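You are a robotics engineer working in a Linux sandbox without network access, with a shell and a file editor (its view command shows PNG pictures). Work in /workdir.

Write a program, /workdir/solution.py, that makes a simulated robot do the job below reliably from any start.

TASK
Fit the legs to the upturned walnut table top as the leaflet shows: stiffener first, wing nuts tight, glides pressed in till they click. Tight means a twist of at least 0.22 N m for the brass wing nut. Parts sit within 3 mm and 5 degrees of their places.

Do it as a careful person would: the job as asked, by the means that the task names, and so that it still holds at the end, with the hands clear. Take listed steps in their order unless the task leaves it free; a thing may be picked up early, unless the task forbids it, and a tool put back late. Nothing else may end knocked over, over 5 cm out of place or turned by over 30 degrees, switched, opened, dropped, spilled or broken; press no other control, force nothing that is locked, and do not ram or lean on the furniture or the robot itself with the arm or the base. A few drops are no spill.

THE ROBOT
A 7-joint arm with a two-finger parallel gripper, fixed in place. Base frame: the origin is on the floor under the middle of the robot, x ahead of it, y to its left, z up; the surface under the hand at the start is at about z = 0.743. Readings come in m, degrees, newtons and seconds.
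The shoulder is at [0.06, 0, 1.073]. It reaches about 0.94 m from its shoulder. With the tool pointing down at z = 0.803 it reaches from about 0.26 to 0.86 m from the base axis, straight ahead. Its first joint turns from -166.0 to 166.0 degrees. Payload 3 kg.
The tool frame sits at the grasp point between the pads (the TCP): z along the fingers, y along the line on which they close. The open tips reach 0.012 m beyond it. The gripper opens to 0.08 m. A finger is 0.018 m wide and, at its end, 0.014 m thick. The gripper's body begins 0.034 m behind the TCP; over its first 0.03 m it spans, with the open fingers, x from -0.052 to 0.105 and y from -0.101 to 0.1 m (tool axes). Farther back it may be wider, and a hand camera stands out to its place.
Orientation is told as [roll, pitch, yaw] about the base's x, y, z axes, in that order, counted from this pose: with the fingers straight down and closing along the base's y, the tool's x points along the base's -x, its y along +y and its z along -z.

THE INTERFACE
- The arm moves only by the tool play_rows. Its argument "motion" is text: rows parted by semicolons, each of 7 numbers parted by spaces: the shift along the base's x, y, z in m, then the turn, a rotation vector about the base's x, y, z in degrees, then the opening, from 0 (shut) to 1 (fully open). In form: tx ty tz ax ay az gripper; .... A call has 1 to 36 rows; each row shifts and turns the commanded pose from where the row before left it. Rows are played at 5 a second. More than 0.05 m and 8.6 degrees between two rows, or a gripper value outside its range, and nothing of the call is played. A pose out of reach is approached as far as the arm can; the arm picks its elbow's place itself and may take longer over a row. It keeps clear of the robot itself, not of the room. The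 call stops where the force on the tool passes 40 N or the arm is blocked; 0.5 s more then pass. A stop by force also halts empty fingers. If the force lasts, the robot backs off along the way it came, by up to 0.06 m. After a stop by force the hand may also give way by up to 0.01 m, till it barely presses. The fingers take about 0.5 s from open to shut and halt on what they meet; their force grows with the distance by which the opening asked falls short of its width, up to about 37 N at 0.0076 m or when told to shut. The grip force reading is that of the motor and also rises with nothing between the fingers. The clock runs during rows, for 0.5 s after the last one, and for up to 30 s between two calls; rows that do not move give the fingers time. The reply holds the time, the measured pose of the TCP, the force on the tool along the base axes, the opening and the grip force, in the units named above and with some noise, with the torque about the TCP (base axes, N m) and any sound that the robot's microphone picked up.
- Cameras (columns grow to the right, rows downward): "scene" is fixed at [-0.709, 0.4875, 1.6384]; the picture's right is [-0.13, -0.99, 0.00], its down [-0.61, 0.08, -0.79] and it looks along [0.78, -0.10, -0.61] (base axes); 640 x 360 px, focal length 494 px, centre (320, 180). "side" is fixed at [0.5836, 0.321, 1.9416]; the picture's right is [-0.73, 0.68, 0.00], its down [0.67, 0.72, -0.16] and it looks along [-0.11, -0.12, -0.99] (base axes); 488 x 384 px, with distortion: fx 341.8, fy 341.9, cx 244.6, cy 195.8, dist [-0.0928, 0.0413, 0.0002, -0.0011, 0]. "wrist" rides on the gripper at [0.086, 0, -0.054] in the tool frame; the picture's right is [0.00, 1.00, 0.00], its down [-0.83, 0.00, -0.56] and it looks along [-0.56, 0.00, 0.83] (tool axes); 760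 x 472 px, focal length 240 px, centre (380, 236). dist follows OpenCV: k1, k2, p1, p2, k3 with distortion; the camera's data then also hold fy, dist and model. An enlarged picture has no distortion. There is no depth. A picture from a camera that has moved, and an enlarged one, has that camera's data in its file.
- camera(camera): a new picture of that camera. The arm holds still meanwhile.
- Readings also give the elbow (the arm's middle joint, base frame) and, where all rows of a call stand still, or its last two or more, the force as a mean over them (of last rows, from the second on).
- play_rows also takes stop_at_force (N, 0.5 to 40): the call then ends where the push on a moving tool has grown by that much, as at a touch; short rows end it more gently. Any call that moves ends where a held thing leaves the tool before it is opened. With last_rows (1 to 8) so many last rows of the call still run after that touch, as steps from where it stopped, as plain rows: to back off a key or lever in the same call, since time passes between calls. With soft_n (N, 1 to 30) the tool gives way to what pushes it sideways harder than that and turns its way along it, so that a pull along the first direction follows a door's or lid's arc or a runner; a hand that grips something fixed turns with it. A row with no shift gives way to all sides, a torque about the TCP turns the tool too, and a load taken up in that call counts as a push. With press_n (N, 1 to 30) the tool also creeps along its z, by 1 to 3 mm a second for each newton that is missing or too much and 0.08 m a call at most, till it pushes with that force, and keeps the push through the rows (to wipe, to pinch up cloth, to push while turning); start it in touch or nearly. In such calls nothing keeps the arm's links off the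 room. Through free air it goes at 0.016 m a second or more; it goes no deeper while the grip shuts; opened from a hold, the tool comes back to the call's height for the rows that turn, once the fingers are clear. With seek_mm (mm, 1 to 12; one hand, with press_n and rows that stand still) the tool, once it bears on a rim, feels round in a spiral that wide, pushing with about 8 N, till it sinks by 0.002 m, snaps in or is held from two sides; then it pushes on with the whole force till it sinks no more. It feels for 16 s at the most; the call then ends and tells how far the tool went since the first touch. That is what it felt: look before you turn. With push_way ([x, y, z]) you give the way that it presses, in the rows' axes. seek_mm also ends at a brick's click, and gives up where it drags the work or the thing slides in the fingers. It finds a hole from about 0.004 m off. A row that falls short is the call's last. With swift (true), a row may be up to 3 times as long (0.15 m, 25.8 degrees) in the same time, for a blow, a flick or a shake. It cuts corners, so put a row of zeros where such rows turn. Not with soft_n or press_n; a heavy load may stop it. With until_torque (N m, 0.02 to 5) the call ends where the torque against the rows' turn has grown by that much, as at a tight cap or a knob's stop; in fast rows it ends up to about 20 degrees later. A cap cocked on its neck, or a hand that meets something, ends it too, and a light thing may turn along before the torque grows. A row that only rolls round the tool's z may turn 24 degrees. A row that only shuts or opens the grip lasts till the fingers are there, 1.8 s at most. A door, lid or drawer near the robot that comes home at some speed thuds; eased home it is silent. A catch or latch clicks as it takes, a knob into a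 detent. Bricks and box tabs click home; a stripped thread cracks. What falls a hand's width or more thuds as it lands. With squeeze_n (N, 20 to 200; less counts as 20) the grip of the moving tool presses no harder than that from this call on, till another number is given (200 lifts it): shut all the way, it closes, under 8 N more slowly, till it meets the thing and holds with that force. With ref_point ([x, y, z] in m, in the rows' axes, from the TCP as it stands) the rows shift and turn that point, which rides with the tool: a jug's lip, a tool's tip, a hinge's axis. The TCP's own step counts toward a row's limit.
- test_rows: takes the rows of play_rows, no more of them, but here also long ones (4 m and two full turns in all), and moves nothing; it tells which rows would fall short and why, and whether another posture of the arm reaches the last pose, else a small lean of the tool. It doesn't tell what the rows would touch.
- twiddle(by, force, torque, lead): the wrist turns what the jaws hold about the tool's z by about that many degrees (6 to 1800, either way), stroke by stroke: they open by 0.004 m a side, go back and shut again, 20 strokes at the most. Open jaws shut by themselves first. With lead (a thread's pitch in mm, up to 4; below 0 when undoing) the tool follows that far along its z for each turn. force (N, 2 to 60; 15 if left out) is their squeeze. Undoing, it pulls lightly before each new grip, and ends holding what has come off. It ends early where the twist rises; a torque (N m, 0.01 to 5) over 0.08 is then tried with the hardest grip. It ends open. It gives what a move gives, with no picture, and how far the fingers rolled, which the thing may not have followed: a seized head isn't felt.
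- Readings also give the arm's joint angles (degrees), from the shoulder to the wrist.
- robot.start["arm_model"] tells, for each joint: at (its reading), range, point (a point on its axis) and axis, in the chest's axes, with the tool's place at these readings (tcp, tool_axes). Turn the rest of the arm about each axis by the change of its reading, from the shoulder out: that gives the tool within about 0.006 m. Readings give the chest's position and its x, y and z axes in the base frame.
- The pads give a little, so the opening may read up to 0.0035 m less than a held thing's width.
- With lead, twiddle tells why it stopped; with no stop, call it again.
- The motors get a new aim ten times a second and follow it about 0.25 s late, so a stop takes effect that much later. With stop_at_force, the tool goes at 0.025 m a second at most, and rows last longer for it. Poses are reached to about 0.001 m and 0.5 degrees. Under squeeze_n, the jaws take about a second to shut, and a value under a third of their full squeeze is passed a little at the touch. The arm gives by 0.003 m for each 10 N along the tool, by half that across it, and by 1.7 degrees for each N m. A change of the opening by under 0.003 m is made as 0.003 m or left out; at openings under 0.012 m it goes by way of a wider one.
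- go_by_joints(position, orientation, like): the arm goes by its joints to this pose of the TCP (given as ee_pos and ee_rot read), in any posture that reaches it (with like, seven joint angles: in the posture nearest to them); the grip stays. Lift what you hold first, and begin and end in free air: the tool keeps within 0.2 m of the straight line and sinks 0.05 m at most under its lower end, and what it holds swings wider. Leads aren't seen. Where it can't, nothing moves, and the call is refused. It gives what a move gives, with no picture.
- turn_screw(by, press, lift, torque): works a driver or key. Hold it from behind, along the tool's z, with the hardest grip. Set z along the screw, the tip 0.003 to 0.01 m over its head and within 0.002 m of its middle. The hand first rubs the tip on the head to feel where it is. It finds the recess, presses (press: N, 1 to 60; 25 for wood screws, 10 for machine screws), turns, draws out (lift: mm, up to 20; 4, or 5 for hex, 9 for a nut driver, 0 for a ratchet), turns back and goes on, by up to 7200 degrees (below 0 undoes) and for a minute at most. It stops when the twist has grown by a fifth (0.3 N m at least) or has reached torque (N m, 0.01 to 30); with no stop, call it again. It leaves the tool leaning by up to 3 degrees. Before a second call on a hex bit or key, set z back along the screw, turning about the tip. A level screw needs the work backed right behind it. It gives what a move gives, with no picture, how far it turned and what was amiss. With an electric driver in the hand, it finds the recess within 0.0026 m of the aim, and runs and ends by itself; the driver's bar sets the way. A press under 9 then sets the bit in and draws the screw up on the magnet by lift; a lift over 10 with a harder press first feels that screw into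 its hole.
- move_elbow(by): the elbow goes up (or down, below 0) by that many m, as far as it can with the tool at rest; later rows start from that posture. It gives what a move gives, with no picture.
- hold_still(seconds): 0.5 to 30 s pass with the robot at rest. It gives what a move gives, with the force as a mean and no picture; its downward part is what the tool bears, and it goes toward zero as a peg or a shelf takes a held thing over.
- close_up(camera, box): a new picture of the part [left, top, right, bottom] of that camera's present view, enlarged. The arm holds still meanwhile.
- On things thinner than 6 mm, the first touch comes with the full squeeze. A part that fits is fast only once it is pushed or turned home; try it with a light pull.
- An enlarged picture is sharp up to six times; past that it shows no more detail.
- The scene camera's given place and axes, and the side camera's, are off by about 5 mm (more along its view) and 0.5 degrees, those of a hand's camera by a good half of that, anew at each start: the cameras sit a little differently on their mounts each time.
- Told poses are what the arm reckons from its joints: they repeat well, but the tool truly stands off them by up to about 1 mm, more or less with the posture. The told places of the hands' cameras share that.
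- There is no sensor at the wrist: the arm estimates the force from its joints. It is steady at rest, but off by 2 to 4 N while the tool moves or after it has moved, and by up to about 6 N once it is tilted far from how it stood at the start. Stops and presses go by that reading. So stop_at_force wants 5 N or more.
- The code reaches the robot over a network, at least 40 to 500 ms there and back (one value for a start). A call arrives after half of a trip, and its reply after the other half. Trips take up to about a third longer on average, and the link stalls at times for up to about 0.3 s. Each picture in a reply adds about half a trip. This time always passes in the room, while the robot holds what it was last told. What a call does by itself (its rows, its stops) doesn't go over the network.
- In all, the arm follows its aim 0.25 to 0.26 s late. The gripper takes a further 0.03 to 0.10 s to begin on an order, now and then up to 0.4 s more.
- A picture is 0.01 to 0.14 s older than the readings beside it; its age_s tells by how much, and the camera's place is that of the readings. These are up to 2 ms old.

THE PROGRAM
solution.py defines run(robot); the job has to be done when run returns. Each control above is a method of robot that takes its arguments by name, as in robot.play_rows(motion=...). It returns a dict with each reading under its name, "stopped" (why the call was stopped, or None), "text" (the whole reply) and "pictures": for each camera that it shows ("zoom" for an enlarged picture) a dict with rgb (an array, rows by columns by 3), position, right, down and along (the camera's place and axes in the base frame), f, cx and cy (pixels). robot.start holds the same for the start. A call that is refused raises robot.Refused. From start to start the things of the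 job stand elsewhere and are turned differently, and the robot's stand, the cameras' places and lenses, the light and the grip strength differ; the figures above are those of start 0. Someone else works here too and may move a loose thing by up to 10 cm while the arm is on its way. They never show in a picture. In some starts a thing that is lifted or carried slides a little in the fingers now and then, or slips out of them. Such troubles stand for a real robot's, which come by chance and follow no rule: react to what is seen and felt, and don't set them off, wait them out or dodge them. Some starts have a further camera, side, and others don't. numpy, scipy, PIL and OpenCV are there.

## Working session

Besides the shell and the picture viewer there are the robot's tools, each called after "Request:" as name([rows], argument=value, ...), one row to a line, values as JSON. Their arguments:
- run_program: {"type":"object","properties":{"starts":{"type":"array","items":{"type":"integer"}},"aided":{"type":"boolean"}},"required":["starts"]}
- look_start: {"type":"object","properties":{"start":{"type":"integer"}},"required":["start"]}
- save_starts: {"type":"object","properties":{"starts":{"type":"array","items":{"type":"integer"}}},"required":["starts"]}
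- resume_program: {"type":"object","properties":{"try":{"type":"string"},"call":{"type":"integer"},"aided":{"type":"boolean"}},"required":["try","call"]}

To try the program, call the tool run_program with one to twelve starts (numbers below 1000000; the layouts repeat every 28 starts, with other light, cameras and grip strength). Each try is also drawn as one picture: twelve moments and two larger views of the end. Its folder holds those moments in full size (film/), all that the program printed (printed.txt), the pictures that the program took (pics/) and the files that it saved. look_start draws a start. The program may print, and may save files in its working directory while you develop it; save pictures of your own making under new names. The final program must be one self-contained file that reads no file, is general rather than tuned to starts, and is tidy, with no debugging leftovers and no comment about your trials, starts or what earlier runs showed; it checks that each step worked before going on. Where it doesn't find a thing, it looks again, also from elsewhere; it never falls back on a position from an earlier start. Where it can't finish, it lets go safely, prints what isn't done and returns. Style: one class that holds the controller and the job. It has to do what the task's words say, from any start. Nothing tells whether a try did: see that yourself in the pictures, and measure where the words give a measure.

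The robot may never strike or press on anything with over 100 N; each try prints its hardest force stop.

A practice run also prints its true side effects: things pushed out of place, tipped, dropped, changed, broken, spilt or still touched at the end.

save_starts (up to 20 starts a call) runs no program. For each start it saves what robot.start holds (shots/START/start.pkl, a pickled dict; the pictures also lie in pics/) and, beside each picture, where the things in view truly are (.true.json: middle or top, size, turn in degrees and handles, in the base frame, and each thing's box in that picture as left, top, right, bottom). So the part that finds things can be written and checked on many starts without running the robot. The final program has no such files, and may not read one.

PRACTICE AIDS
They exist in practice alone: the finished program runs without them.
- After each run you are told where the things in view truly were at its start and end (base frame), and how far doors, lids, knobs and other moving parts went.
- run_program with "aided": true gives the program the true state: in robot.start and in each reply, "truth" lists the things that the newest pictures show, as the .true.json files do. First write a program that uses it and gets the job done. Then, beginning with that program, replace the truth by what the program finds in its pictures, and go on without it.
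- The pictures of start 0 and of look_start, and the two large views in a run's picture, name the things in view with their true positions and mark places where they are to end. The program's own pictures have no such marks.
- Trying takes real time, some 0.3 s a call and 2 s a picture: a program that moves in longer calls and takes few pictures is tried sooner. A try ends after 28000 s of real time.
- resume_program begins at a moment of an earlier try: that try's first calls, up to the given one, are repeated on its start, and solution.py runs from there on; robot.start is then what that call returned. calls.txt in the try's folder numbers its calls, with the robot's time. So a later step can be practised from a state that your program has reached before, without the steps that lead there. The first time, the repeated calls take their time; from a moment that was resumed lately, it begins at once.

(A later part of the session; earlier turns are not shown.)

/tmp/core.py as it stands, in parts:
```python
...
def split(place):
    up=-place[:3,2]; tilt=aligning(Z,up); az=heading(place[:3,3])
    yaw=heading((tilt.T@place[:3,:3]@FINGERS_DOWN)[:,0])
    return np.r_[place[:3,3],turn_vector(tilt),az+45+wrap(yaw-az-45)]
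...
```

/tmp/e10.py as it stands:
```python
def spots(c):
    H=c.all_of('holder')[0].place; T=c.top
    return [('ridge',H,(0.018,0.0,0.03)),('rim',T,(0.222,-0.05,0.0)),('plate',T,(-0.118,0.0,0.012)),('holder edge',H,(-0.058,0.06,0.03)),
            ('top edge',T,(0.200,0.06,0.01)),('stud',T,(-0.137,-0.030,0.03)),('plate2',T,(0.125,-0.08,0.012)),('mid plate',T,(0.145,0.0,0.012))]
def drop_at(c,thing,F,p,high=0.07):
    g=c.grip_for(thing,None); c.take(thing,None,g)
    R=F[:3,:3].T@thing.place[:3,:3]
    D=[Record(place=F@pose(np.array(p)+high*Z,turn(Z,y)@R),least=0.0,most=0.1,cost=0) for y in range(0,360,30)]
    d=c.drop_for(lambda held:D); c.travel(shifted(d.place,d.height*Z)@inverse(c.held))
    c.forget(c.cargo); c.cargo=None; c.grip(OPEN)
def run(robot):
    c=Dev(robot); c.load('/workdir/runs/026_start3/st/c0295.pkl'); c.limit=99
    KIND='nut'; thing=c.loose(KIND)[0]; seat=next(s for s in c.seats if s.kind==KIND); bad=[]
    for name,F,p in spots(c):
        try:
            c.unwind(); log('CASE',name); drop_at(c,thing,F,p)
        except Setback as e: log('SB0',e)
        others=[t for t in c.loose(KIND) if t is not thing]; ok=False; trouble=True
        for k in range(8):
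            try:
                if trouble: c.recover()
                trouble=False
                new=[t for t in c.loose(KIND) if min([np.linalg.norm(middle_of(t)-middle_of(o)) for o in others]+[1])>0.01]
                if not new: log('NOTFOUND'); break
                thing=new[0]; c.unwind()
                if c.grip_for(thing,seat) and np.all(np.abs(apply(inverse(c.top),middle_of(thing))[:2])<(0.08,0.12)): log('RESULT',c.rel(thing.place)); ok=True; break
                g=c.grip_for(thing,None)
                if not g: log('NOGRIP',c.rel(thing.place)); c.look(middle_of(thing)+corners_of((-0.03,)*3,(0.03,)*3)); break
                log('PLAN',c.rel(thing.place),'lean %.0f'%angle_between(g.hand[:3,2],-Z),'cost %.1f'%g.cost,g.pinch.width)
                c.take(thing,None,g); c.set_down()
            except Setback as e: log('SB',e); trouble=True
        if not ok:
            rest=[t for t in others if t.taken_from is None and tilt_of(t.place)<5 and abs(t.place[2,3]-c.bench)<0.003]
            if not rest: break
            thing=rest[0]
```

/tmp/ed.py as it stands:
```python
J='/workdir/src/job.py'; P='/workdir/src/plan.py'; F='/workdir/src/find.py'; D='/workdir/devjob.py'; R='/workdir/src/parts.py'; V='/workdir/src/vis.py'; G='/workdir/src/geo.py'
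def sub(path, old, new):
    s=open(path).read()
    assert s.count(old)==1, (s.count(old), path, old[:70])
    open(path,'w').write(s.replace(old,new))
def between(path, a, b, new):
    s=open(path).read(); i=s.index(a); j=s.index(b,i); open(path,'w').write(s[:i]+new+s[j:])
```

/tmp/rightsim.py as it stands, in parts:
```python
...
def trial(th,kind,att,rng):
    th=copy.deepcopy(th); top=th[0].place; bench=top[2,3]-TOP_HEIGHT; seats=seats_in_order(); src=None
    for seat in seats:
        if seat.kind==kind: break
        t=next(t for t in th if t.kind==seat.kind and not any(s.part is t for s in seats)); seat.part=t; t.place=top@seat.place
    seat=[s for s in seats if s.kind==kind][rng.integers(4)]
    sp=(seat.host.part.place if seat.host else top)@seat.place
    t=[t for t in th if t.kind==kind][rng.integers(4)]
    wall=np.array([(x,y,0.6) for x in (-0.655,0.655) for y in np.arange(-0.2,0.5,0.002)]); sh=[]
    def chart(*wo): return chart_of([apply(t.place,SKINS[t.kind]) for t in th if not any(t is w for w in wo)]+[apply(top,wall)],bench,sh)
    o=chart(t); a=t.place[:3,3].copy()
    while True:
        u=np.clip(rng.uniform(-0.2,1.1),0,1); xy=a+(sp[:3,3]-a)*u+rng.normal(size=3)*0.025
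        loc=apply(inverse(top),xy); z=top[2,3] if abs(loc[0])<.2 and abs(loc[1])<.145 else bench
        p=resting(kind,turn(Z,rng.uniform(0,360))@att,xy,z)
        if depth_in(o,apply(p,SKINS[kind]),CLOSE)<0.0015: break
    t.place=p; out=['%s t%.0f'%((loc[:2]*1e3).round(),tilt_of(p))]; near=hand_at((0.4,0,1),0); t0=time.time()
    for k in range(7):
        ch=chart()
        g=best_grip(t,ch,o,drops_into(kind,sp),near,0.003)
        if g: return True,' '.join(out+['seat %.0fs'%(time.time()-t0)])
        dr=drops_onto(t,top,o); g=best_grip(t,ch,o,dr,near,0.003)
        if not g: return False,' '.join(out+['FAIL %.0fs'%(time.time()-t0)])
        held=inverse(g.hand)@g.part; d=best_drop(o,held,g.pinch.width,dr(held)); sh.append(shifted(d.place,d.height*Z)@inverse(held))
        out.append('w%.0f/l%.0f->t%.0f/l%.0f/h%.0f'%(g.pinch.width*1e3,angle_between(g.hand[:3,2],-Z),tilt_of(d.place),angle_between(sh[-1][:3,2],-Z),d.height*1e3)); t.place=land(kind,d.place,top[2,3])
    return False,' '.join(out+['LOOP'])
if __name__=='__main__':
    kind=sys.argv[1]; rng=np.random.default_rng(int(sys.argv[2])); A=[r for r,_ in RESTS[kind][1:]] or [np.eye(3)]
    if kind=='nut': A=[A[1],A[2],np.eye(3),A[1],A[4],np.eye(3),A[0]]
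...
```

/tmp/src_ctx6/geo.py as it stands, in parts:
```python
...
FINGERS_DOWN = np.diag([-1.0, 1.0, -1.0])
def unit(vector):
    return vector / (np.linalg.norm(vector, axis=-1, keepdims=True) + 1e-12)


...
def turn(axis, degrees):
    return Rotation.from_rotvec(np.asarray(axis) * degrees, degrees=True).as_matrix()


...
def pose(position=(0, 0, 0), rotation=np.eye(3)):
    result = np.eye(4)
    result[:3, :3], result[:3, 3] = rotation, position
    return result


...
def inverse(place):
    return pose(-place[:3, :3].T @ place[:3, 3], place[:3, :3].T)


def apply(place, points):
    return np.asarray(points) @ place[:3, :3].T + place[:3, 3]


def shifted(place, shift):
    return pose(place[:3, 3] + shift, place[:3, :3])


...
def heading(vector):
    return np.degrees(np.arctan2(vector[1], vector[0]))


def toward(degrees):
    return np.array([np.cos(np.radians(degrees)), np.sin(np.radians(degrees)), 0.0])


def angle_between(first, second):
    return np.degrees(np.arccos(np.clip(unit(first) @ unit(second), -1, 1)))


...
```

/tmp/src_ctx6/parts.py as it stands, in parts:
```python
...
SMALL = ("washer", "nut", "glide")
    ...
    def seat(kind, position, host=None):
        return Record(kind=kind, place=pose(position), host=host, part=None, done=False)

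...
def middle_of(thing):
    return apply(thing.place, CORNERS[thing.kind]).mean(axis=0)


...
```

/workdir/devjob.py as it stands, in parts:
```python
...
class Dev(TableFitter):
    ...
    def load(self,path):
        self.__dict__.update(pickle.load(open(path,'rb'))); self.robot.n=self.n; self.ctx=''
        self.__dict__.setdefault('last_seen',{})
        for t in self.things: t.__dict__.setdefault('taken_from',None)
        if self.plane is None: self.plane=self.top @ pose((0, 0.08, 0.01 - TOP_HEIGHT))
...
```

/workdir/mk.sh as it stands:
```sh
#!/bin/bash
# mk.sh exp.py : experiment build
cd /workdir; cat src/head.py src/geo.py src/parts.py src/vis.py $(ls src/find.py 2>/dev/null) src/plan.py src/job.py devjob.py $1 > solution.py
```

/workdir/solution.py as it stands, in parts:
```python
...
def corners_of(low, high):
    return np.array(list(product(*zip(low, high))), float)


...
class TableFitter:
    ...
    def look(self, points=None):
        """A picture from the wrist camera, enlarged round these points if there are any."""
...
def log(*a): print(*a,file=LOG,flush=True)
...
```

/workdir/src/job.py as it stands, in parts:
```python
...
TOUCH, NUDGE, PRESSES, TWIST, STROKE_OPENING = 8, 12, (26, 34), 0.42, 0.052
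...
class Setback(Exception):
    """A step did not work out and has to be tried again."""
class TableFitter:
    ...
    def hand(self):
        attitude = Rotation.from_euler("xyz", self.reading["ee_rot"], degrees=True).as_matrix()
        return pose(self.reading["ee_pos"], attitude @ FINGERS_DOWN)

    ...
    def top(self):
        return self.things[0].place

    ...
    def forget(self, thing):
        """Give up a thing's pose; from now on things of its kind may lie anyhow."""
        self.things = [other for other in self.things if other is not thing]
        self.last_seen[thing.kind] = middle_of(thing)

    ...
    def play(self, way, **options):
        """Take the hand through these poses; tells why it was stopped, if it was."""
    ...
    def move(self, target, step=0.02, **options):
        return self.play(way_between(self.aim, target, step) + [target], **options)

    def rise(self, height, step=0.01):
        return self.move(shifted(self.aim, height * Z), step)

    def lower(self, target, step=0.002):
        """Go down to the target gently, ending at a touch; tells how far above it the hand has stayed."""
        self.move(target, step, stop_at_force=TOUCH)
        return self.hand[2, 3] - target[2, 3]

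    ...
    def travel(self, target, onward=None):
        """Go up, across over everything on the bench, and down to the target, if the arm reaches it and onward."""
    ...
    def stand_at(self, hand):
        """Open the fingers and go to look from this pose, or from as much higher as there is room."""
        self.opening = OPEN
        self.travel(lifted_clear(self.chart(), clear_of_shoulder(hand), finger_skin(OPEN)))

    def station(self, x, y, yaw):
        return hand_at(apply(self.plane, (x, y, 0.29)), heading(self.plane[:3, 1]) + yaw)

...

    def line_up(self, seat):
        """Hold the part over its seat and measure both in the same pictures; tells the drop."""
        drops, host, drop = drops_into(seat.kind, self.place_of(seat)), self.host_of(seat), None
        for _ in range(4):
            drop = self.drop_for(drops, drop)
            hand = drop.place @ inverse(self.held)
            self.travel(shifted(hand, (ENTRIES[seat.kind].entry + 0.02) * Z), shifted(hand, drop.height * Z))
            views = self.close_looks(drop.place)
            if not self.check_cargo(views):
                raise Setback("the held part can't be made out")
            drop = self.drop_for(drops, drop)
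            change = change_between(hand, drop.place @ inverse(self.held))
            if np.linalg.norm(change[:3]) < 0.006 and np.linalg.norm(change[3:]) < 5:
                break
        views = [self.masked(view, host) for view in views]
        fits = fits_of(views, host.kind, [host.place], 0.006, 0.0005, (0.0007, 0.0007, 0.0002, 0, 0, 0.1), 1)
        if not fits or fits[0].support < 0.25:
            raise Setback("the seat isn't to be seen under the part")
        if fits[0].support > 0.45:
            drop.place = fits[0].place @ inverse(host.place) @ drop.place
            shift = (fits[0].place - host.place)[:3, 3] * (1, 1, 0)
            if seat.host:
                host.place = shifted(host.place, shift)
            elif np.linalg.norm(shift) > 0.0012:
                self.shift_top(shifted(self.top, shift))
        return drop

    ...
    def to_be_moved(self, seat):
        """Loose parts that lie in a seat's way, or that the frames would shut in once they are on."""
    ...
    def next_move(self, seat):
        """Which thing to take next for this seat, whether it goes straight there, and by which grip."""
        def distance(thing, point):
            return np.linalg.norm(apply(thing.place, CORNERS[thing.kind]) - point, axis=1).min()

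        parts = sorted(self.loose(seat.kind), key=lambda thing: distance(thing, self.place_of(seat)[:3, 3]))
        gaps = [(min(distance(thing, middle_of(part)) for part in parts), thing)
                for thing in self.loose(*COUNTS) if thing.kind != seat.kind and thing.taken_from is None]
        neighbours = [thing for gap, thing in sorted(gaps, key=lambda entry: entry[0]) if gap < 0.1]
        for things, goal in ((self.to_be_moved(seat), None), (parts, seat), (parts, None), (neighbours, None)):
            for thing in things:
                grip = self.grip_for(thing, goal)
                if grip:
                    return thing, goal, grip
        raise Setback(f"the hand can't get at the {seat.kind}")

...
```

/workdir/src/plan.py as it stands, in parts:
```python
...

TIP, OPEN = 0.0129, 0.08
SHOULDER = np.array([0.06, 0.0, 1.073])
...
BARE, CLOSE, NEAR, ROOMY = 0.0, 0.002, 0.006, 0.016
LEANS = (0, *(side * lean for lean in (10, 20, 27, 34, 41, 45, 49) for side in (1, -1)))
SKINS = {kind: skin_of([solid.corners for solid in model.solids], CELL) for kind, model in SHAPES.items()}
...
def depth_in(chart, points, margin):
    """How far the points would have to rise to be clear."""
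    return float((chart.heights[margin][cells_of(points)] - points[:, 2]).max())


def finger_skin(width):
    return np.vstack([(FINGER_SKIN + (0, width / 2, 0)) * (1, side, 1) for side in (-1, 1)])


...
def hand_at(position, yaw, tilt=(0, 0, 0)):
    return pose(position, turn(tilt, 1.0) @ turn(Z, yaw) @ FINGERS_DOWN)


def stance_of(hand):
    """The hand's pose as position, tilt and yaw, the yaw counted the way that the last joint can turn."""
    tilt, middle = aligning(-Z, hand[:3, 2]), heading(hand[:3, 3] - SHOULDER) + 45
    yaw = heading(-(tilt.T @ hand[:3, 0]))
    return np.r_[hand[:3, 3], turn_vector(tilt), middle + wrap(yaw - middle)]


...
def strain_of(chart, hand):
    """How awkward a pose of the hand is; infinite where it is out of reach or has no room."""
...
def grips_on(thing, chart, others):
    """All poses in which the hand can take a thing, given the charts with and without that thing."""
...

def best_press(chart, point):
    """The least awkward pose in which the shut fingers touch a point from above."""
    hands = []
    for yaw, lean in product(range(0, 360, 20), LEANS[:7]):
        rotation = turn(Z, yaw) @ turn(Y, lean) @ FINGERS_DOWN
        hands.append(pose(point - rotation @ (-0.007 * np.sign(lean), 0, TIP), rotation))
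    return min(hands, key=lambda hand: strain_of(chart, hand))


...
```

```bash
cd /workdir; cat > /tmp/p8.py <<'EOF'
exec(open('/tmp/ed.py').read())
sub(P,"def best_press(",'''def best_sweep(thing, chart, others, shifts):
    """The two poses between which the narrowed fingers push a part by one of these shifts,
    to where it can be taken; or None."""
    skin, best, least = apply(thing.place, SKINS[thing.kind][::5]), None, np.inf
    for shift in shifts:
        path = np.linspace(0, 1, 9)[:, None, None] * shift
        grips = (depth_in(others, np.vstack(skin + path), BARE) < 0.0015
                 and grips_on(Record(kind=thing.kind, place=shifted(thing.place, shift)), others, others))
        for yaw, lean in product(range(0, 360, 30), LEANS[:9]) if grips else ():
            rotation = turn(Z, yaw) @ turn(Y, lean) @ FINGERS_DOWN
            fingers = finger_skin(SWEEP_OPENING) @ rotation.T
            tips = fingers[fingers[:, 2] < fingers[:, 2].min() + 0.012]
            spot = (skin.mean(axis=0) - tips.mean(axis=0)) * (1, 1, 0) + (skin[:, 2].min() + 0.002 - tips[:, 2].min()) * Z
            back = ((tips + spot) @ unit(shift)).max() - (skin @ unit(shift)).min() + 0.006
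            start, end = (pose(spot - back * unit(shift) + share * shift, rotation) for share in (0, 1.15))
            fingers = fingers + start[:3, 3]
            if max(depth_in(chart, fingers, BARE), depth_in(others, np.vstack(fingers + 1.15 * path), CLOSE)) < 0:
                cost = grips[0].cost + 60 * np.linalg.norm(shift) + max(strain_of(chart, start), strain_of(others, end))
                best, least = ((start, end), cost) if cost < least else (best, least)
    return best


def best_press(''')
sub(P,"TIP, OPEN = 0.0129, 0.08","TIP, OPEN, SWEEP_OPENING = 0.0129, 0.08, 0.012")
sub(J,"""    def line_up(self, seat):""",'''    def sweep(self, thing):
        """Push a small part that can't be taken to a freer place on the bench; tells whether there was a way."""
        shifts = [length * toward(yaw) for length in (0.03, 0.06) for yaw in heading(self.top[:3, 0]) + np.arange(0, 360, 30)]
        shifts = [shift for shift in shifts if cv2.pointPolygonTest(
            np.float32(self.outline), apply(inverse(self.plane), middle_of(thing) + shift)[:2].tolist(), True) > 0.04]
        hands = best_sweep(thing, self.chart(), self.chart(thing), shifts)
        if hands:
            self.opening = SWEEP_OPENING
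            self.travel(shifted(hands[0], 0.03 * Z), hands[0])
            self.shunned.append(hands[0])
            if self.lower(hands[0]) < 0.004:
                self.move(hands[1], 0.003, stop_at_force=NUDGE)
                self.move(shifted(self.aim, 0.2 * (hands[0] - self.aim)[:3, 3]))
            self.forget(thing)
        return bool(hands)

    def line_up(self, seat):''')
sub(J,"""        raise Setback(f"the hand can't get at the {seat.kind}")""","""        if any(self.sweep(thing) for thing in (*self.to_be_moved(seat), *parts) if thing.kind in SMALL):
            raise Setback("a part had to be pushed to a freer place")
        raise Setback(f"the hand can't get at the {seat.kind}")""")
EOF
python3 /tmp/p8.py; python3 - <<'EOF'
s=open('/tmp/rightsim.py').read()
s=s.replace("        if not g: return False,' '.join(out+['FAIL %.0fs'%(time.time()-t0)])","""        if not g:
            S=[l*toward(y+heading(top[:3,0])) for l in (0.03,0.06) for y in range(0,360,30)]
            S=[x for x in S if apply(inverse(top),middle_of(t)+x)[1]>-0.165]
            h=best_sweep(t,ch,o,S)
            if not h: return False,' '.join(out+['FAIL %.0fs'%(time.time()-t0)])
            d=(h[1]-h[0])[:3,3]/1.15; out.append('SWEEP%s/l%.0f'%((top[:3,:3].T@d*1e3)[:2].round(),angle_between(h[0][:3,2],-Z))); t.place=shifted(t.place,d); continue""")
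s=s.replace("if depth_in(o,apply(p,SKINS[kind]),CLOSE)<0.0015: break","if depth_in(o,apply(p,SKINS[kind]),CLOSE)<0.0015 and loc[1]>-0.195: break")
open('/tmp/rightsim.py','w').write(s)
EOF
(timeout 550 python3 /tmp/rightsim.py nut 1 60 > /tmp/o1.txt & timeout 550 python3 /tmp/rightsim.py glide 2 60 > /tmp/o2.txt; wait); for f in /tmp/o1.txt /tmp/o2.txt; do wc -l < $f; grep -c seat $f; grep "SWEEP\|FAIL\|LOOP" $f | cut -c1-140 | head -12; done
```

```text
60
60
8 [416. 192.] t180 SWEEP[-52.  30.]/l34 w39/l41->t115/l24/h4 w38/l27->t40/l54/h0 seat 5s
5 [236.  63.] t90 SWEEP[  0. -60.]/l0 w13/l0->t116/l32/h9 w38/l34->t40/l47/h0 seat 5s
13 [226. 146.] t90 SWEEP[ 0. 30.]/l10 w13/l10->t116/l38/h9 w38/l45->t32/l44/h0 seat 4s
60
57
8 [-234.  128.] t48 SWEEP[  0. -60.]/l0 seat 1s
13 [-446. -114.] t90 SWEEP[ 15. -26.]/l0 w26/l0->t48/l42/h0 seat 3s
3 [-108. -112.] t48 FAIL 1s
5 [  87. -171.] t48 FAIL 0s
1 [-458.   81.] t90 SWEEP[  0. -60.]/l27 w26/l10->t48/l32/h0 seat 1s
5 [ 135. -176.] t90 FAIL 0s
6 [-375.  175.] t90 SWEEP[ 52. -30.]/l27 w26/l10->t48/l32/h0 seat 2s
12 [ -21. -121.] t90 SWEEP[30.  0.]/l20 w26/l10->t48/l52/h0 seat 3s
```

```bash
cd /workdir; python3 - <<'EOF'
s=open('/tmp/e10.py').read()
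s=s.replace("""[('ridge',H,(0.018,0.0,0.03)),('rim',T,(0.222,-0.05,0.0)),('plate',T,(-0.118,0.0,0.012)),('holder edge',H,(-0.058,0.06,0.03)),
            ('top edge',T,(0.200,0.06,0.01)),('stud',T,(-0.137,-0.030,0.03)),('plate2',T,(0.125,-0.08,0.012)),('mid plate',T,(0.145,0.0,0.012))]""",
"""[('side',T,(0.245,0.08,-0.02)),('top',T,(0.04,-0.06,0.01)),('plate',T,(-0.118,0.0,0.012)),('side2',T,(0.24,-0.11,-0.02)),('bench',T,(0.33,0.0,-0.02)),('leg',T,(0.1,-0.1,0.012))]""")
s=s.replace("high=0.07","high=0.04").replace("turn(Z,y)@R),least=0.0,most=0.1,cost=0) for y in range(0,360,30)]","turn(Z,y)@turn(a,t)@R),least=0.0,most=0.1,cost=-abs(t)/3) for y in range(0,360,30) for a in (X,Y) for t in (-50,-35,0,35,50)]")
s=s.replace("c.look(middle_of(thing)+corners_of((-0.03,)*3,(0.03,)*3)); break","\n                if not g:\n                    if c.sweep(thing): log('SWEPT'); trouble=True; continue\n                    break")
open('/tmp/e10.py','w').write(s)
EOF
./mk.sh /tmp/e10.py; python3 -c "import ast;ast.parse(open('solution.py').read())"
```

```text
(no output)
```

Request:
resume_program(try="026_start3", call=295)

```text
start 3: the program ran to its end; ended at 846 s after 312 calls; force stops 0; side effects: none; picture: runs/047_start3/film.png
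truly, at the start (base frame, m): steel stiffener middle [0.636, 0.063, 0.747], turned 47.0 degrees; steel leg frame middle [0.204, 0.487, 0.8], turned -46.0 degrees; steel leg frame middle [0.592, 0.127, 0.8], turned -43.0 degrees; wide washer middle [0.088, 0.477, 0.767], turned -45.0 degrees; wide washer middle [0.131, 0.52, 0.767], turned -45.0 degrees; wide washer middle [0.173, 0.562, 0.767], turned -45.0 degrees; wide washer middle [0.216, 0.604, 0.767], turned -45.0 degrees; brass wing nut middle [0.733, 0.081, 0.75], turned -71.0 degrees; white glide middle [0.386, 0.643, 0.75], turned -109.0 degrees; brass wing nut middle [0.579, -0.072, 0.75], turned 100.0 degrees; white glide middle [0.179, 0.262, 0.75], turned -158.0 degrees; brass wing nut middle [0.779, 0.022, 0.75], turned 157.0 degrees; white glide middle [0.101, 0.695, 0.75], turned 118.0 degrees; brass wing nut middle [0.806, 0.273, 0.75], turned -134.0 degrees; white glide middle [0.359, 0.728, 0.75], turned 171.0 degrees; fittings holder middle [0.132, 0.561, 0.753], turned -45.0 degrees
truly, at the end (base frame, m): steel stiffener middle [0.403, 0.304, 0.764], turned 135.0 degrees; steel leg frame middle [0.299, 0.406, 0.831], turned -45.0 degrees; steel leg frame middle [0.505, 0.2, 0.831], turned -45.0 degrees; wide washer middle [0.477, 0.173, 0.776], turned -30.0 degrees; wide washer middle [0.272, 0.378, 0.776], turned -15.0 degrees; wide washer middle [0.329, 0.434, 0.776], turned -15.0 degrees; wide washer middle [0.534, 0.229, 0.776], turned -46.0 degrees; brass wing nut middle [0.733, 0.081, 0.75], turned -71.0 degrees; white glide middle [0.386, 0.643, 0.75], turned -109.0 degrees; brass wing nut middle [0.391, 0.232, 0.781], turned 139.0 degrees; white glide middle [0.478, 0.378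, 0.781], turned -113.0 degrees; brass wing nut middle [0.779, 0.022, 0.75], turned 157.0 degrees; white glide middle [0.101, 0.695, 0.75], turned 118.0 degrees; brass wing nut middle [0.806, 0.273, 0.75], turned -134.0 degrees; white glide middle [0.359, 0.728, 0.75], turned 171.0 degrees; walnut table top middle [0.403, 0.304, 0.766], turned -45.0 degrees
```

```bash
cd /workdir; grep "CASE\|PLAN\|RESULT\|SB\|NOGRIP\|NOTFOUND\|Trace\|Error\|passed\|SWEPT\|thud" runs/047*/log.txt | sed 's/  */ /g; s/pos \[.*\] F/F/' | cut -c1-110 | head -90
```

```text
CASE side
PLAN [248.2 77.7 -19. ] yaw 1 tilt 120.1 lean 0 cost 31.8 0.013
PLAN [ 0.7 -112.3 12.3] yaw -179 tilt 120.4 lean 34 cost 12.0 0.038
PLAN [191.6 -0. 0.4] yaw 89 tilt 0.5 lean 0 cost 3.3 0.016
RESULT [ -0.2 -104.5 0.1] yaw 90 tilt 0.2
CASE top
SB the arm doesn't reach there
SB the arm doesn't reach there
SB the arm doesn't reach there
SB the arm doesn't reach there
SB the arm doesn't reach there
SB the arm doesn't reach there
SB the arm doesn't reach there
SB the arm doesn't reach there
SB0 the arm doesn't reach there
SB the arm doesn't reach there
SB the arm doesn't reach there
SB the arm doesn't reach there
SB the arm doesn't reach there
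SB the arm doesn't reach there
SB the arm doesn't reach there
SB the arm doesn't reach there
SB the arm doesn't reach there
SB0 the arm has fallen short
SB the arm has fallen short
SB the arm has fallen short
SB the arm has fallen short
SB the arm has fallen short
SB the arm has fallen short
SB the arm has fallen short
SB the arm has fallen short
SB the arm has fallen short
SB0 the arm has fallen short
SB the arm has fallen short
SB the arm has fallen short
SB the arm has fallen short
SB the arm has fallen short
SB the arm has fallen short
SB the arm has fallen short
SB the arm has fallen short
SB the arm has fallen short
SB0 the arm has fallen short
SB the arm has fallen short
SB the arm has fallen short
SB the arm has fallen short
SB the arm has fallen short
SB the arm has fallen short
SB the arm has fallen short
SB the arm has fallen short
SB the arm has fallen short
```

```bash
cd /workdir; awk '/CASE top/{f=1} f' runs/047*/log.txt | sed 's/ | 2nd.*//; s/  */ /g' | cut -c1-330 | head -24; cat /tmp/jo.py; python3 /tmp/jo.py 047_start3 385 | head -40
```

```text
CASE top
398 >> take nut t=127
404 refind nut OK [ -0.2 -104.2 0.2] yaw 90 tilt 0.5 sup 0.85 shown 1.00 ovl 0.93
411 shut pos [329.9 231. 785.4] F [-0.67 -1.44 1.42] Tz 0.12 w 0.015 
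414 forget nut [ 40.2 -59.9 49.7] yaw 1 tilt 50.5
415 >> recover t=144
419 scan nut OK [ 43.2 -59.2 0.5] yaw -175 tilt 0.2 sup 0.91 shown 1.00 ovl 0.95
420 test would fall short: row 1, 2, 3, 4, 5, 6, 7, 8 (row 1: the arm would meet the robot's body; short by 0.01 m and 0.0 degrees; another posture of the arm reaches the last pose)
420 SETBACK in check_top the arm doesn't reach there
SB the arm doesn't reach there
420 >> recover t=148
424 test would fall short: row 1, 2, 3, 4, 5, 6, 7, 8 (row 1: the arm would meet the robot's body; short by 0.009 m and 0.0 degrees; another posture of the arm reaches the last pose)
424 SETBACK in check_top the arm doesn't reach there
SB the arm doesn't reach there
424 >> recover t=150
428 test would fall short: row 1, 2, 3, 4, 5, 6, 7, 8 (row 1: the arm would meet the robot's body; short by 0.009 m and 0.0 degrees; another posture of the arm reaches the last pose)
428 SETBACK in check_top the arm doesn't reach there
SB the arm doesn't reach there
428 >> recover t=152
432 test would fall short: row 1, 2, 3, 4, 5, 6, 7, 8 (row 1: the arm would meet the robot's body; short by 0.009 m and 0.0 degrees; another posture of the arm reaches the last pose)
432 SETBACK in check_top the arm doesn't reach there
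SB the arm doesn't reach there
432 >> recover t=154
436 test would fall short: row 1, 2, 3, 4, 5, 6, 7, 8 (row 1: the arm would meet the robot's body; short by 0.011 m and 0.0 degrees; another posture of the arm reaches the last pose)
exec(open('/workdir/dev.py').read())
import sys
f=open(f'/workdir/runs/{sys.argv[1]}/joints.pkl','rb'); R=[]
try:
    while True: R.append(pickle.load(f))
except EOFError: pass
last=None
for n,h,j,e,s in R:
    if len(sys.argv)>2 and n<int(sys.argv[2]): continue
    j=np.array(j)
    if last is not None and np.abs(j-last).max()<12: continue
    last=j; fo,back=forearm_of(h); el=np.array(e)-SHOULDER; up=unit(Z-back*back[2]); sw=np.degrees(np.arctan2(el@np.cross(back,up),el@up))
    print(n,(h[:3,3]*1e3).round(),'lean %.0f flex %.0f swivel %.0f'%(angle_between(h[:3,2],-Z),angle_between(back,-h[:3,2])-angle_between(back,fo),sw),j.round(),(s or '')[:30])
385 [539. 169. 788.] lean 1 flex 22 swivel 7 [ 34.  26. -13. 134.  16.  22. -37.] 
390 [328. 230. 822.] lean 0 flex 14 swivel 0 [ 48.   3.  -7. 164.   0.  14.  -5.] 
400 [329. 231. 889.] lean 10 flex 41 swivel -2 [ 51.  -8. -10. 158.  -6.  40.  -8.] 
403 [329. 231. 826.] lean 10 flex 29 swivel 0 [ 51.   4. -10. 158.  -4.  28.  -9.] 
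414 [382. 241. 830.] lean 40 flex 25 swivel 23 [118.  28. -66. 151. -31.  29. 118.] 
421 [381. 242. 879.] lean 40 flex 32 swivel 24 [136.  26. -84. 153. -25.  34. 110.] 
429 [381. 241. 919.] lean 40 flex 37 swivel 29 [150.  30. -96. 154. -17.  38. 101.] 
441 [382. 241. 979.] lean 40 flex 45 swivel 37 [ 160.   38. -108.  153.   -5.   45.   87.] 
483 [479. 372. 944.] lean 0 flex 45 swivel 21 [ 99.  22. -60. 123.  26.  48. -18.] 
488 [347. 247. 910.] lean 0 flex 33 swivel -20 [ 97. -22. -62. 158. -32.  37.  19.] 
525 [479. 371. 943.] lean 0 flex 45 swivel 20 [ 98.  22. -59. 123.  25.  48. -18.] 
530 [347. 248. 910.] lean 0 flex 33 swivel -19 [ 96. -21. -61. 158. -32.  37.  18.] 
567 [478. 371. 943.] lean 0 flex 45 swivel 22 [100.  23. -60. 123.  27.  49. -18.] 
572 [347. 247. 910.] lean 0 flex 33 swivel -21 [ 98. -22. -63. 158. -34.  38.  20.] 
```

```bash
cd /workdir; awk '$1>=436 && $1<540' runs/047*/log.txt | grep -v "^SB\|^CASE" | sed 's/ | 2nd.*//; s/  */ /g' | cut -c1-230 | awk '!s[$2$3$4]++ || $1>478 && $1<500' | head -30; python3 - <<'EOF'
exec(open('/workdir/dev.py').read())
f=open('/workdir/runs/047_start3/joints.pkl','rb'); R=[]
try:
    while True: R.append(pickle.load(f))
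except EOFError: pass
for n,h,j,e,s in R:
    if 476<n<495: print(n,(h[:3,3]*1e3).round(),stance_of(h)[3:].round(),np.round(j),np.round(e,2),s)
EOF
```

```text
436 test would fall short: row 1, 2, 3, 4, 5, 6, 7, 8 (row 1: the arm would meet the robot's body; short by 0.011 m and 0.0 degrees; another posture of the arm reaches the last pose)
436 SETBACK in check_top the arm doesn't reach there
436 >> recover t=156
440 >> recover t=158
444 >> recover t=160
449 >> recover t=162
453 >> recover t=164
457 >> recover t=165
461 >> recover t=167
465 >> recover t=169
469 >> recover t=171
473 >> recover t=173
477 >> recover t=175
481 test would fall short: row 2, 3, 4, 5, 6, 7, 8 (row 2: the arm would meet the robot's body; short by 0.007 m and 18.0 degrees; another posture of the arm reaches the last pose)
481 SETBACK in check_top the arm doesn't reach there
483 >> recover t=178
488 SETBACK in check_top the arm has fallen short
488 >> recover t=181
493 SETBACK in check_top the arm has fallen short
493 >> recover t=184
498 SETBACK in check_top the arm has fallen short
498 >> recover t=186
503 >> recover t=189
508 >> recover t=191
513 >> recover t=194
518 >> recover t=196
525 >> recover t=200
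530 >> recover t=203
535 >> recover t=205
478 [ 382.  241. 1030.] [-30. -27.   0. -36.] [ 164.   45. -114.  150.    1.   52.   78.] [-0.11  0.13  1.32] None
479 [ 382.  241. 1030.] [-30. -27.   0. -36.] [ 164.   45. -114.  150.    1.   52.   78.] [-0.11  0.13  1.32] None
483 [479. 372. 944.] [-0. -0.  0. 42.] [ 99.  22. -60. 123.  26.  48. -18.] [0.1  0.17 1.35] None
484 [479. 371. 964.] [-0. -0.  0. 42.] [101.  20. -62. 122.  23.  50. -16.] [0.1  0.16 1.36] None
485 [479. 371. 964.] [-0. -0.  0. 42.] [101.  20. -62. 122.  23.  50. -16.] [0.1  0.16 1.36] None
488 [347. 247. 910.] [-0.  0.  0. 45.] [ 97. -22. -62. 158. -32.  37.  19.] [ 0.14 -0.07  1.38] None
489 [347. 247. 931.] [-0.  0.  0. 45.] [ 94. -26. -58. 157. -33.  42.  19.] [ 0.14 -0.09  1.38] None
490 [347. 247. 930.] [-0.  0.  0. 45.] [ 94. -26. -58. 157. -33.  42.  19.] [ 0.14 -0.09  1.38] None
493 [347. 247. 910.] [-0.  0.  0. 45.] [ 96. -21. -61. 158. -32.  37.  18.] [ 0.14 -0.07  1.38] None
494 [347. 247. 931.] [-0.  0.  0. 45.] [ 94. -26. -58. 157. -34.  42.  20.] [ 0.14 -0.09  1.38] None
```

```bash
cd /workdir; cat > /tmp/e11.py <<'EOF'
def run(robot):
    c=Dev(robot); c.load('/workdir/runs/026_start3/st/c0295.pkl'); c.limit=99
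    def st(tag): log(tag,'hand',(c.hand[:3,3]*1e3).round(),'aim',(c.aim[:3,3]*1e3).round(),np.round(c.reading['joint angles']),c.reading['stopped'],'|',c.reading['text'].split('clock')[0][:300].replace('\n',' '))
    c.stand_at(c.station(0,-0.1,0)); st('station'); home=c.aim
    far=shifted(home,0.55*unit((home[:3,3]-SHOULDER)*(1,1,0))+0.1*Z)
    c.move(far,0.03); st('far'); c.play([c.aim]*2); st('still')
    c.move(shifted(far,-0.25*unit((home[:3,3]-SHOULDER)*(1,1,0))),0.03); st('back')
    c.aim=c.hand; c.move(home,0.03); st('home')
    c.aim=c.hand
    # wind up
    h=pose(np.array([0.382,0.241,0.9]),hand_at((0,0,0),-36,(-30,-27,0))[:3,:3])
    r=Rotation.from_matrix(h[:3,:3]@FINGERS_DOWN.T).as_euler('xyz',degrees=True)
    for k in range(2):
        c.reading=c.robot.go_by_joints(position=h[:3,3].tolist(),orientation=r.tolist(),like=[143,28,-90,154,-21,36,105]); c.aim=c.hand; st('wound')
        c.rise(0.1,0.02); st('rise'); c.play([c.aim]*2); st('still')
        if k==0:
            for by in (0.1,0.1):
                c.reading=c.robot.move_elbow(by=by); st('elbow')
            c.aim=c.hand; c.rise(0.05,0.02); st('rise')
        way=heading(c.top[:3,3]-SHOULDER)
        try:
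            c.reading=c.robot.go_by_joints(position=(SHOULDER+0.56*toward(way)).tolist(),orientation=[0,0,way],like=[way,0,0,116,0,62,0]); c.aim=c.hand; st('gbj')
        except c.robot.Refused as e: log('ref',e)
        c.rise(0.02); st('rise')
    spot=apply(c.top,(0,-0.06,TIP+0.012)); c.opening=0.02; c.travel(hand_at(spot,heading(spot-SHOULDER))); c.lower(shifted(c.aim,-0.03*Z),0.001); st('touch')
    c.play([c.aim]*2,press_n=TOUCH,seek_mm=3,push_way=[0,0,-1]); st('seek'); c.rise(0.03); st('rise')
EOF
./mk.sh /tmp/e11.py
```

```text
(no output)
```

Request:
resume_program(try="026_start3", call=295)

```text
start 3: the program ran to its end; ended at 505 s after 24 calls; force stops 1, the hardest at 40 N; side effects: none; picture: runs/048_start3/film.png
truly, at the start (base frame, m): steel stiffener middle [0.636, 0.063, 0.747], turned 47.0 degrees; steel leg frame middle [0.204, 0.487, 0.8], turned -46.0 degrees; steel leg frame middle [0.592, 0.127, 0.8], turned -43.0 degrees; wide washer middle [0.088, 0.477, 0.767], turned -45.0 degrees; wide washer middle [0.131, 0.52, 0.767], turned -45.0 degrees; wide washer middle [0.173, 0.562, 0.767], turned -45.0 degrees; wide washer middle [0.216, 0.604, 0.767], turned -45.0 degrees; brass wing nut middle [0.733, 0.081, 0.75], turned -71.0 degrees; white glide middle [0.386, 0.643, 0.75], turned -109.0 degrees; brass wing nut middle [0.579, -0.072, 0.75], turned 100.0 degrees; white glide middle [0.179, 0.262, 0.75], turned -158.0 degrees; brass wing nut middle [0.779, 0.022, 0.75], turned 157.0 degrees; white glide middle [0.101, 0.695, 0.75], turned 118.0 degrees; brass wing nut middle [0.806, 0.273, 0.75], turned -134.0 degrees; white glide middle [0.359, 0.728, 0.75], turned 171.0 degrees; fittings holder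 middle [0.132, 0.561, 0.753], turned -45.0 degrees
truly, at the end (base frame, m): steel stiffener middle [0.403, 0.304, 0.764], turned 135.0 degrees; steel leg frame middle [0.299, 0.406, 0.831], turned -45.0 degrees; steel leg frame middle [0.505, 0.2, 0.831], turned -45.0 degrees; wide washer middle [0.477, 0.173, 0.776], turned -30.0 degrees; wide washer middle [0.272, 0.378, 0.776], turned -15.0 degrees; wide washer middle [0.329, 0.434, 0.776], turned -15.0 degrees; wide washer middle [0.534, 0.229, 0.776], turned -46.0 degrees; brass wing nut middle [0.733, 0.081, 0.75], turned -71.0 degrees; white glide middle [0.386, 0.643, 0.75], turned -109.0 degrees; brass wing nut middle [0.579, -0.072, 0.75], turned 100.0 degrees; white glide middle [0.478, 0.378, 0.781], turned -113.0 degrees; brass wing nut middle [0.779, 0.022, 0.75], turned 157.0 degrees; white glide middle [0.101, 0.695, 0.75], turned 118.0 degrees; brass wing nut middle [0.806, 0.273, 0.75], turned -134.0 degrees; white glide middle [0.359, 0.728, 0.75], turned 171.0 degrees; walnut table top middle [0.403, 0.304, 0.766], turned -45.0 degrees
```

```bash
cd /workdir; grep -v "^[0-9]" runs/048*/log.txt | sed 's/  */ /g' | cut -c1-360; cat runs/048*/printed.txt | tail -3; grep "go_by\|move_el" -B1 runs/048*/calls.txt | cut -c1-60
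```

```text
station hand [ 389. 290. 1040.] aim [ 389. 290. 1039.] [-11. -26. 49. 141. 23. 59. -22.] None | 
far hand [ 636. 508. 1099.] aim [ 801. 654. 1139.] [ 32. 61. 40. 24. -34. 100. 2.] None | 
still hand [ 635. 508. 1099.] aim [ 801. 654. 1139.] [ 31. 60. 40. 26. -34. 99. 3.] None | 
back hand [ 448. 343. 1099.] aim [ 614. 488. 1139.] [-21. -13. 59. 121. 12. 66. -13.] None | 
home hand [ 390. 290. 1039.] aim [ 389. 290. 1039.] [-12. -26. 50. 141. 24. 59. -22.] None | 
wound hand [382. 241. 900.] aim [382. 241. 900.] [144. 30. -90. 154. -18. 35. 103.] None | 
rise hand [ 382. 241. 1000.] aim [ 382. 241. 1000.] [ 162. 42. -110. 152. -2. 48. 83.] None | 
still hand [ 382. 241. 1000.] aim [ 382. 241. 1000.] [ 162. 42. -110. 152. -2. 48. 83.] None | 
elbow hand [ 382. 241. 1000.] aim [ 382. 241. 1000.] [ 163. 40. -111. 152. -5. 48. 85.] None | 
elbow hand [ 382. 241. 1000.] aim [ 382. 241. 1000.] [ 163. 40. -111. 152. -5. 48. 85.] None | 
rise hand [ 382. 241. 1032.] aim [ 382. 241. 1050.] [ 164. 45. -114. 150. 0. 52. 78.] None | 
gbj hand [ 479. 372. 1073.] aim [ 479. 372. 1073.] [ 56. 2. -14. 116. 0. 62. -0.] None | 
rise hand [ 479. 371. 1093.] aim [ 479. 372. 1093.] [ 55. 1. -14. 114. 0. 65. -0.] None | 
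wound hand [382. 241. 900.] aim [382. 241. 900.] [144. 29. -90. 154. -18. 35. 103.] None | 
rise hand [ 381. 241. 1000.] aim [ 382. 241. 1000.] [ 162. 42. -110. 152. -2. 48. 82.] None | 
still hand [ 381. 241. 1000.] aim [ 382. 241. 1000.] [ 162. 42. -110. 152. -2. 48. 82.] None | 
gbj hand [ 478. 371. 1073.] aim [ 478. 371. 1073.] [ 49. 2. -8. 116. 0. 62. -0.] None | 
rise hand [ 479. 372. 1093.] aim [ 478. 371. 1093.] [ 49. 1. -8. 114. 0. 65. 0.] None | 
touch hand [361. 262. 783.] aim [361. 262. 783.] [ 47. 16. -5. 154. 8. 10. -6.] stopped in row 14: the force on the tool changed by as much as was asked; the commanded pose now lies on the row's line, as far along as the tool got | 
seek hand [357. 263. 783.] aim [357. 263. 783.] [ 48. 16. -5. 155. 8. 10. -5.] stopped in row 2: the force on the tool passed its limit at 40 N (the readings are from after the stop); the commanded pose is now the measured one | 
rise hand [357. 263. 813.] aim [357. 263. 813.] [ 50. 10. -8. 156. 5. 15. -3.] None | 
301 460.6 s play_rows
302 465.8 s go_by_joints
--
304 468.6 s play_rows
305 469.7 s move_elbow
306 470.6 s move_elbow
307 471.8 s play_rows
308 476.9 s go_by_joints
309 478.1 s play_rows
310 481.4 s go_by_joints
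--
312 484.3 s play_rows
313 489.3 s go_by_joints
```

```bash
cd /workdir; wc -l src/*.py devjob.py; cat mk.sh final.sh
```

```text
   180 src/find.py
   195 src/geo.py
     9 src/head.py
   792 src/job.py
   119 src/parts.py
   392 src/plan.py
    92 src/vis.py
   135 devjob.py
  1914 total
#!/bin/bash
# mk.sh exp.py : experiment build
cd /workdir; cat src/head.py src/geo.py src/parts.py src/vis.py $(ls src/find.py 2>/dev/null) src/plan.py src/job.py devjob.py $1 > solution.py
#!/bin/bash
# final, self-contained build
cd /workdir
{ cat src/head.py src/geo.py src/parts.py src/vis.py src/find.py src/plan.py src/job.py; printf '\n\ndef run(robot):\n    TableFitter(robot).work()\n'; } > solution.py
```

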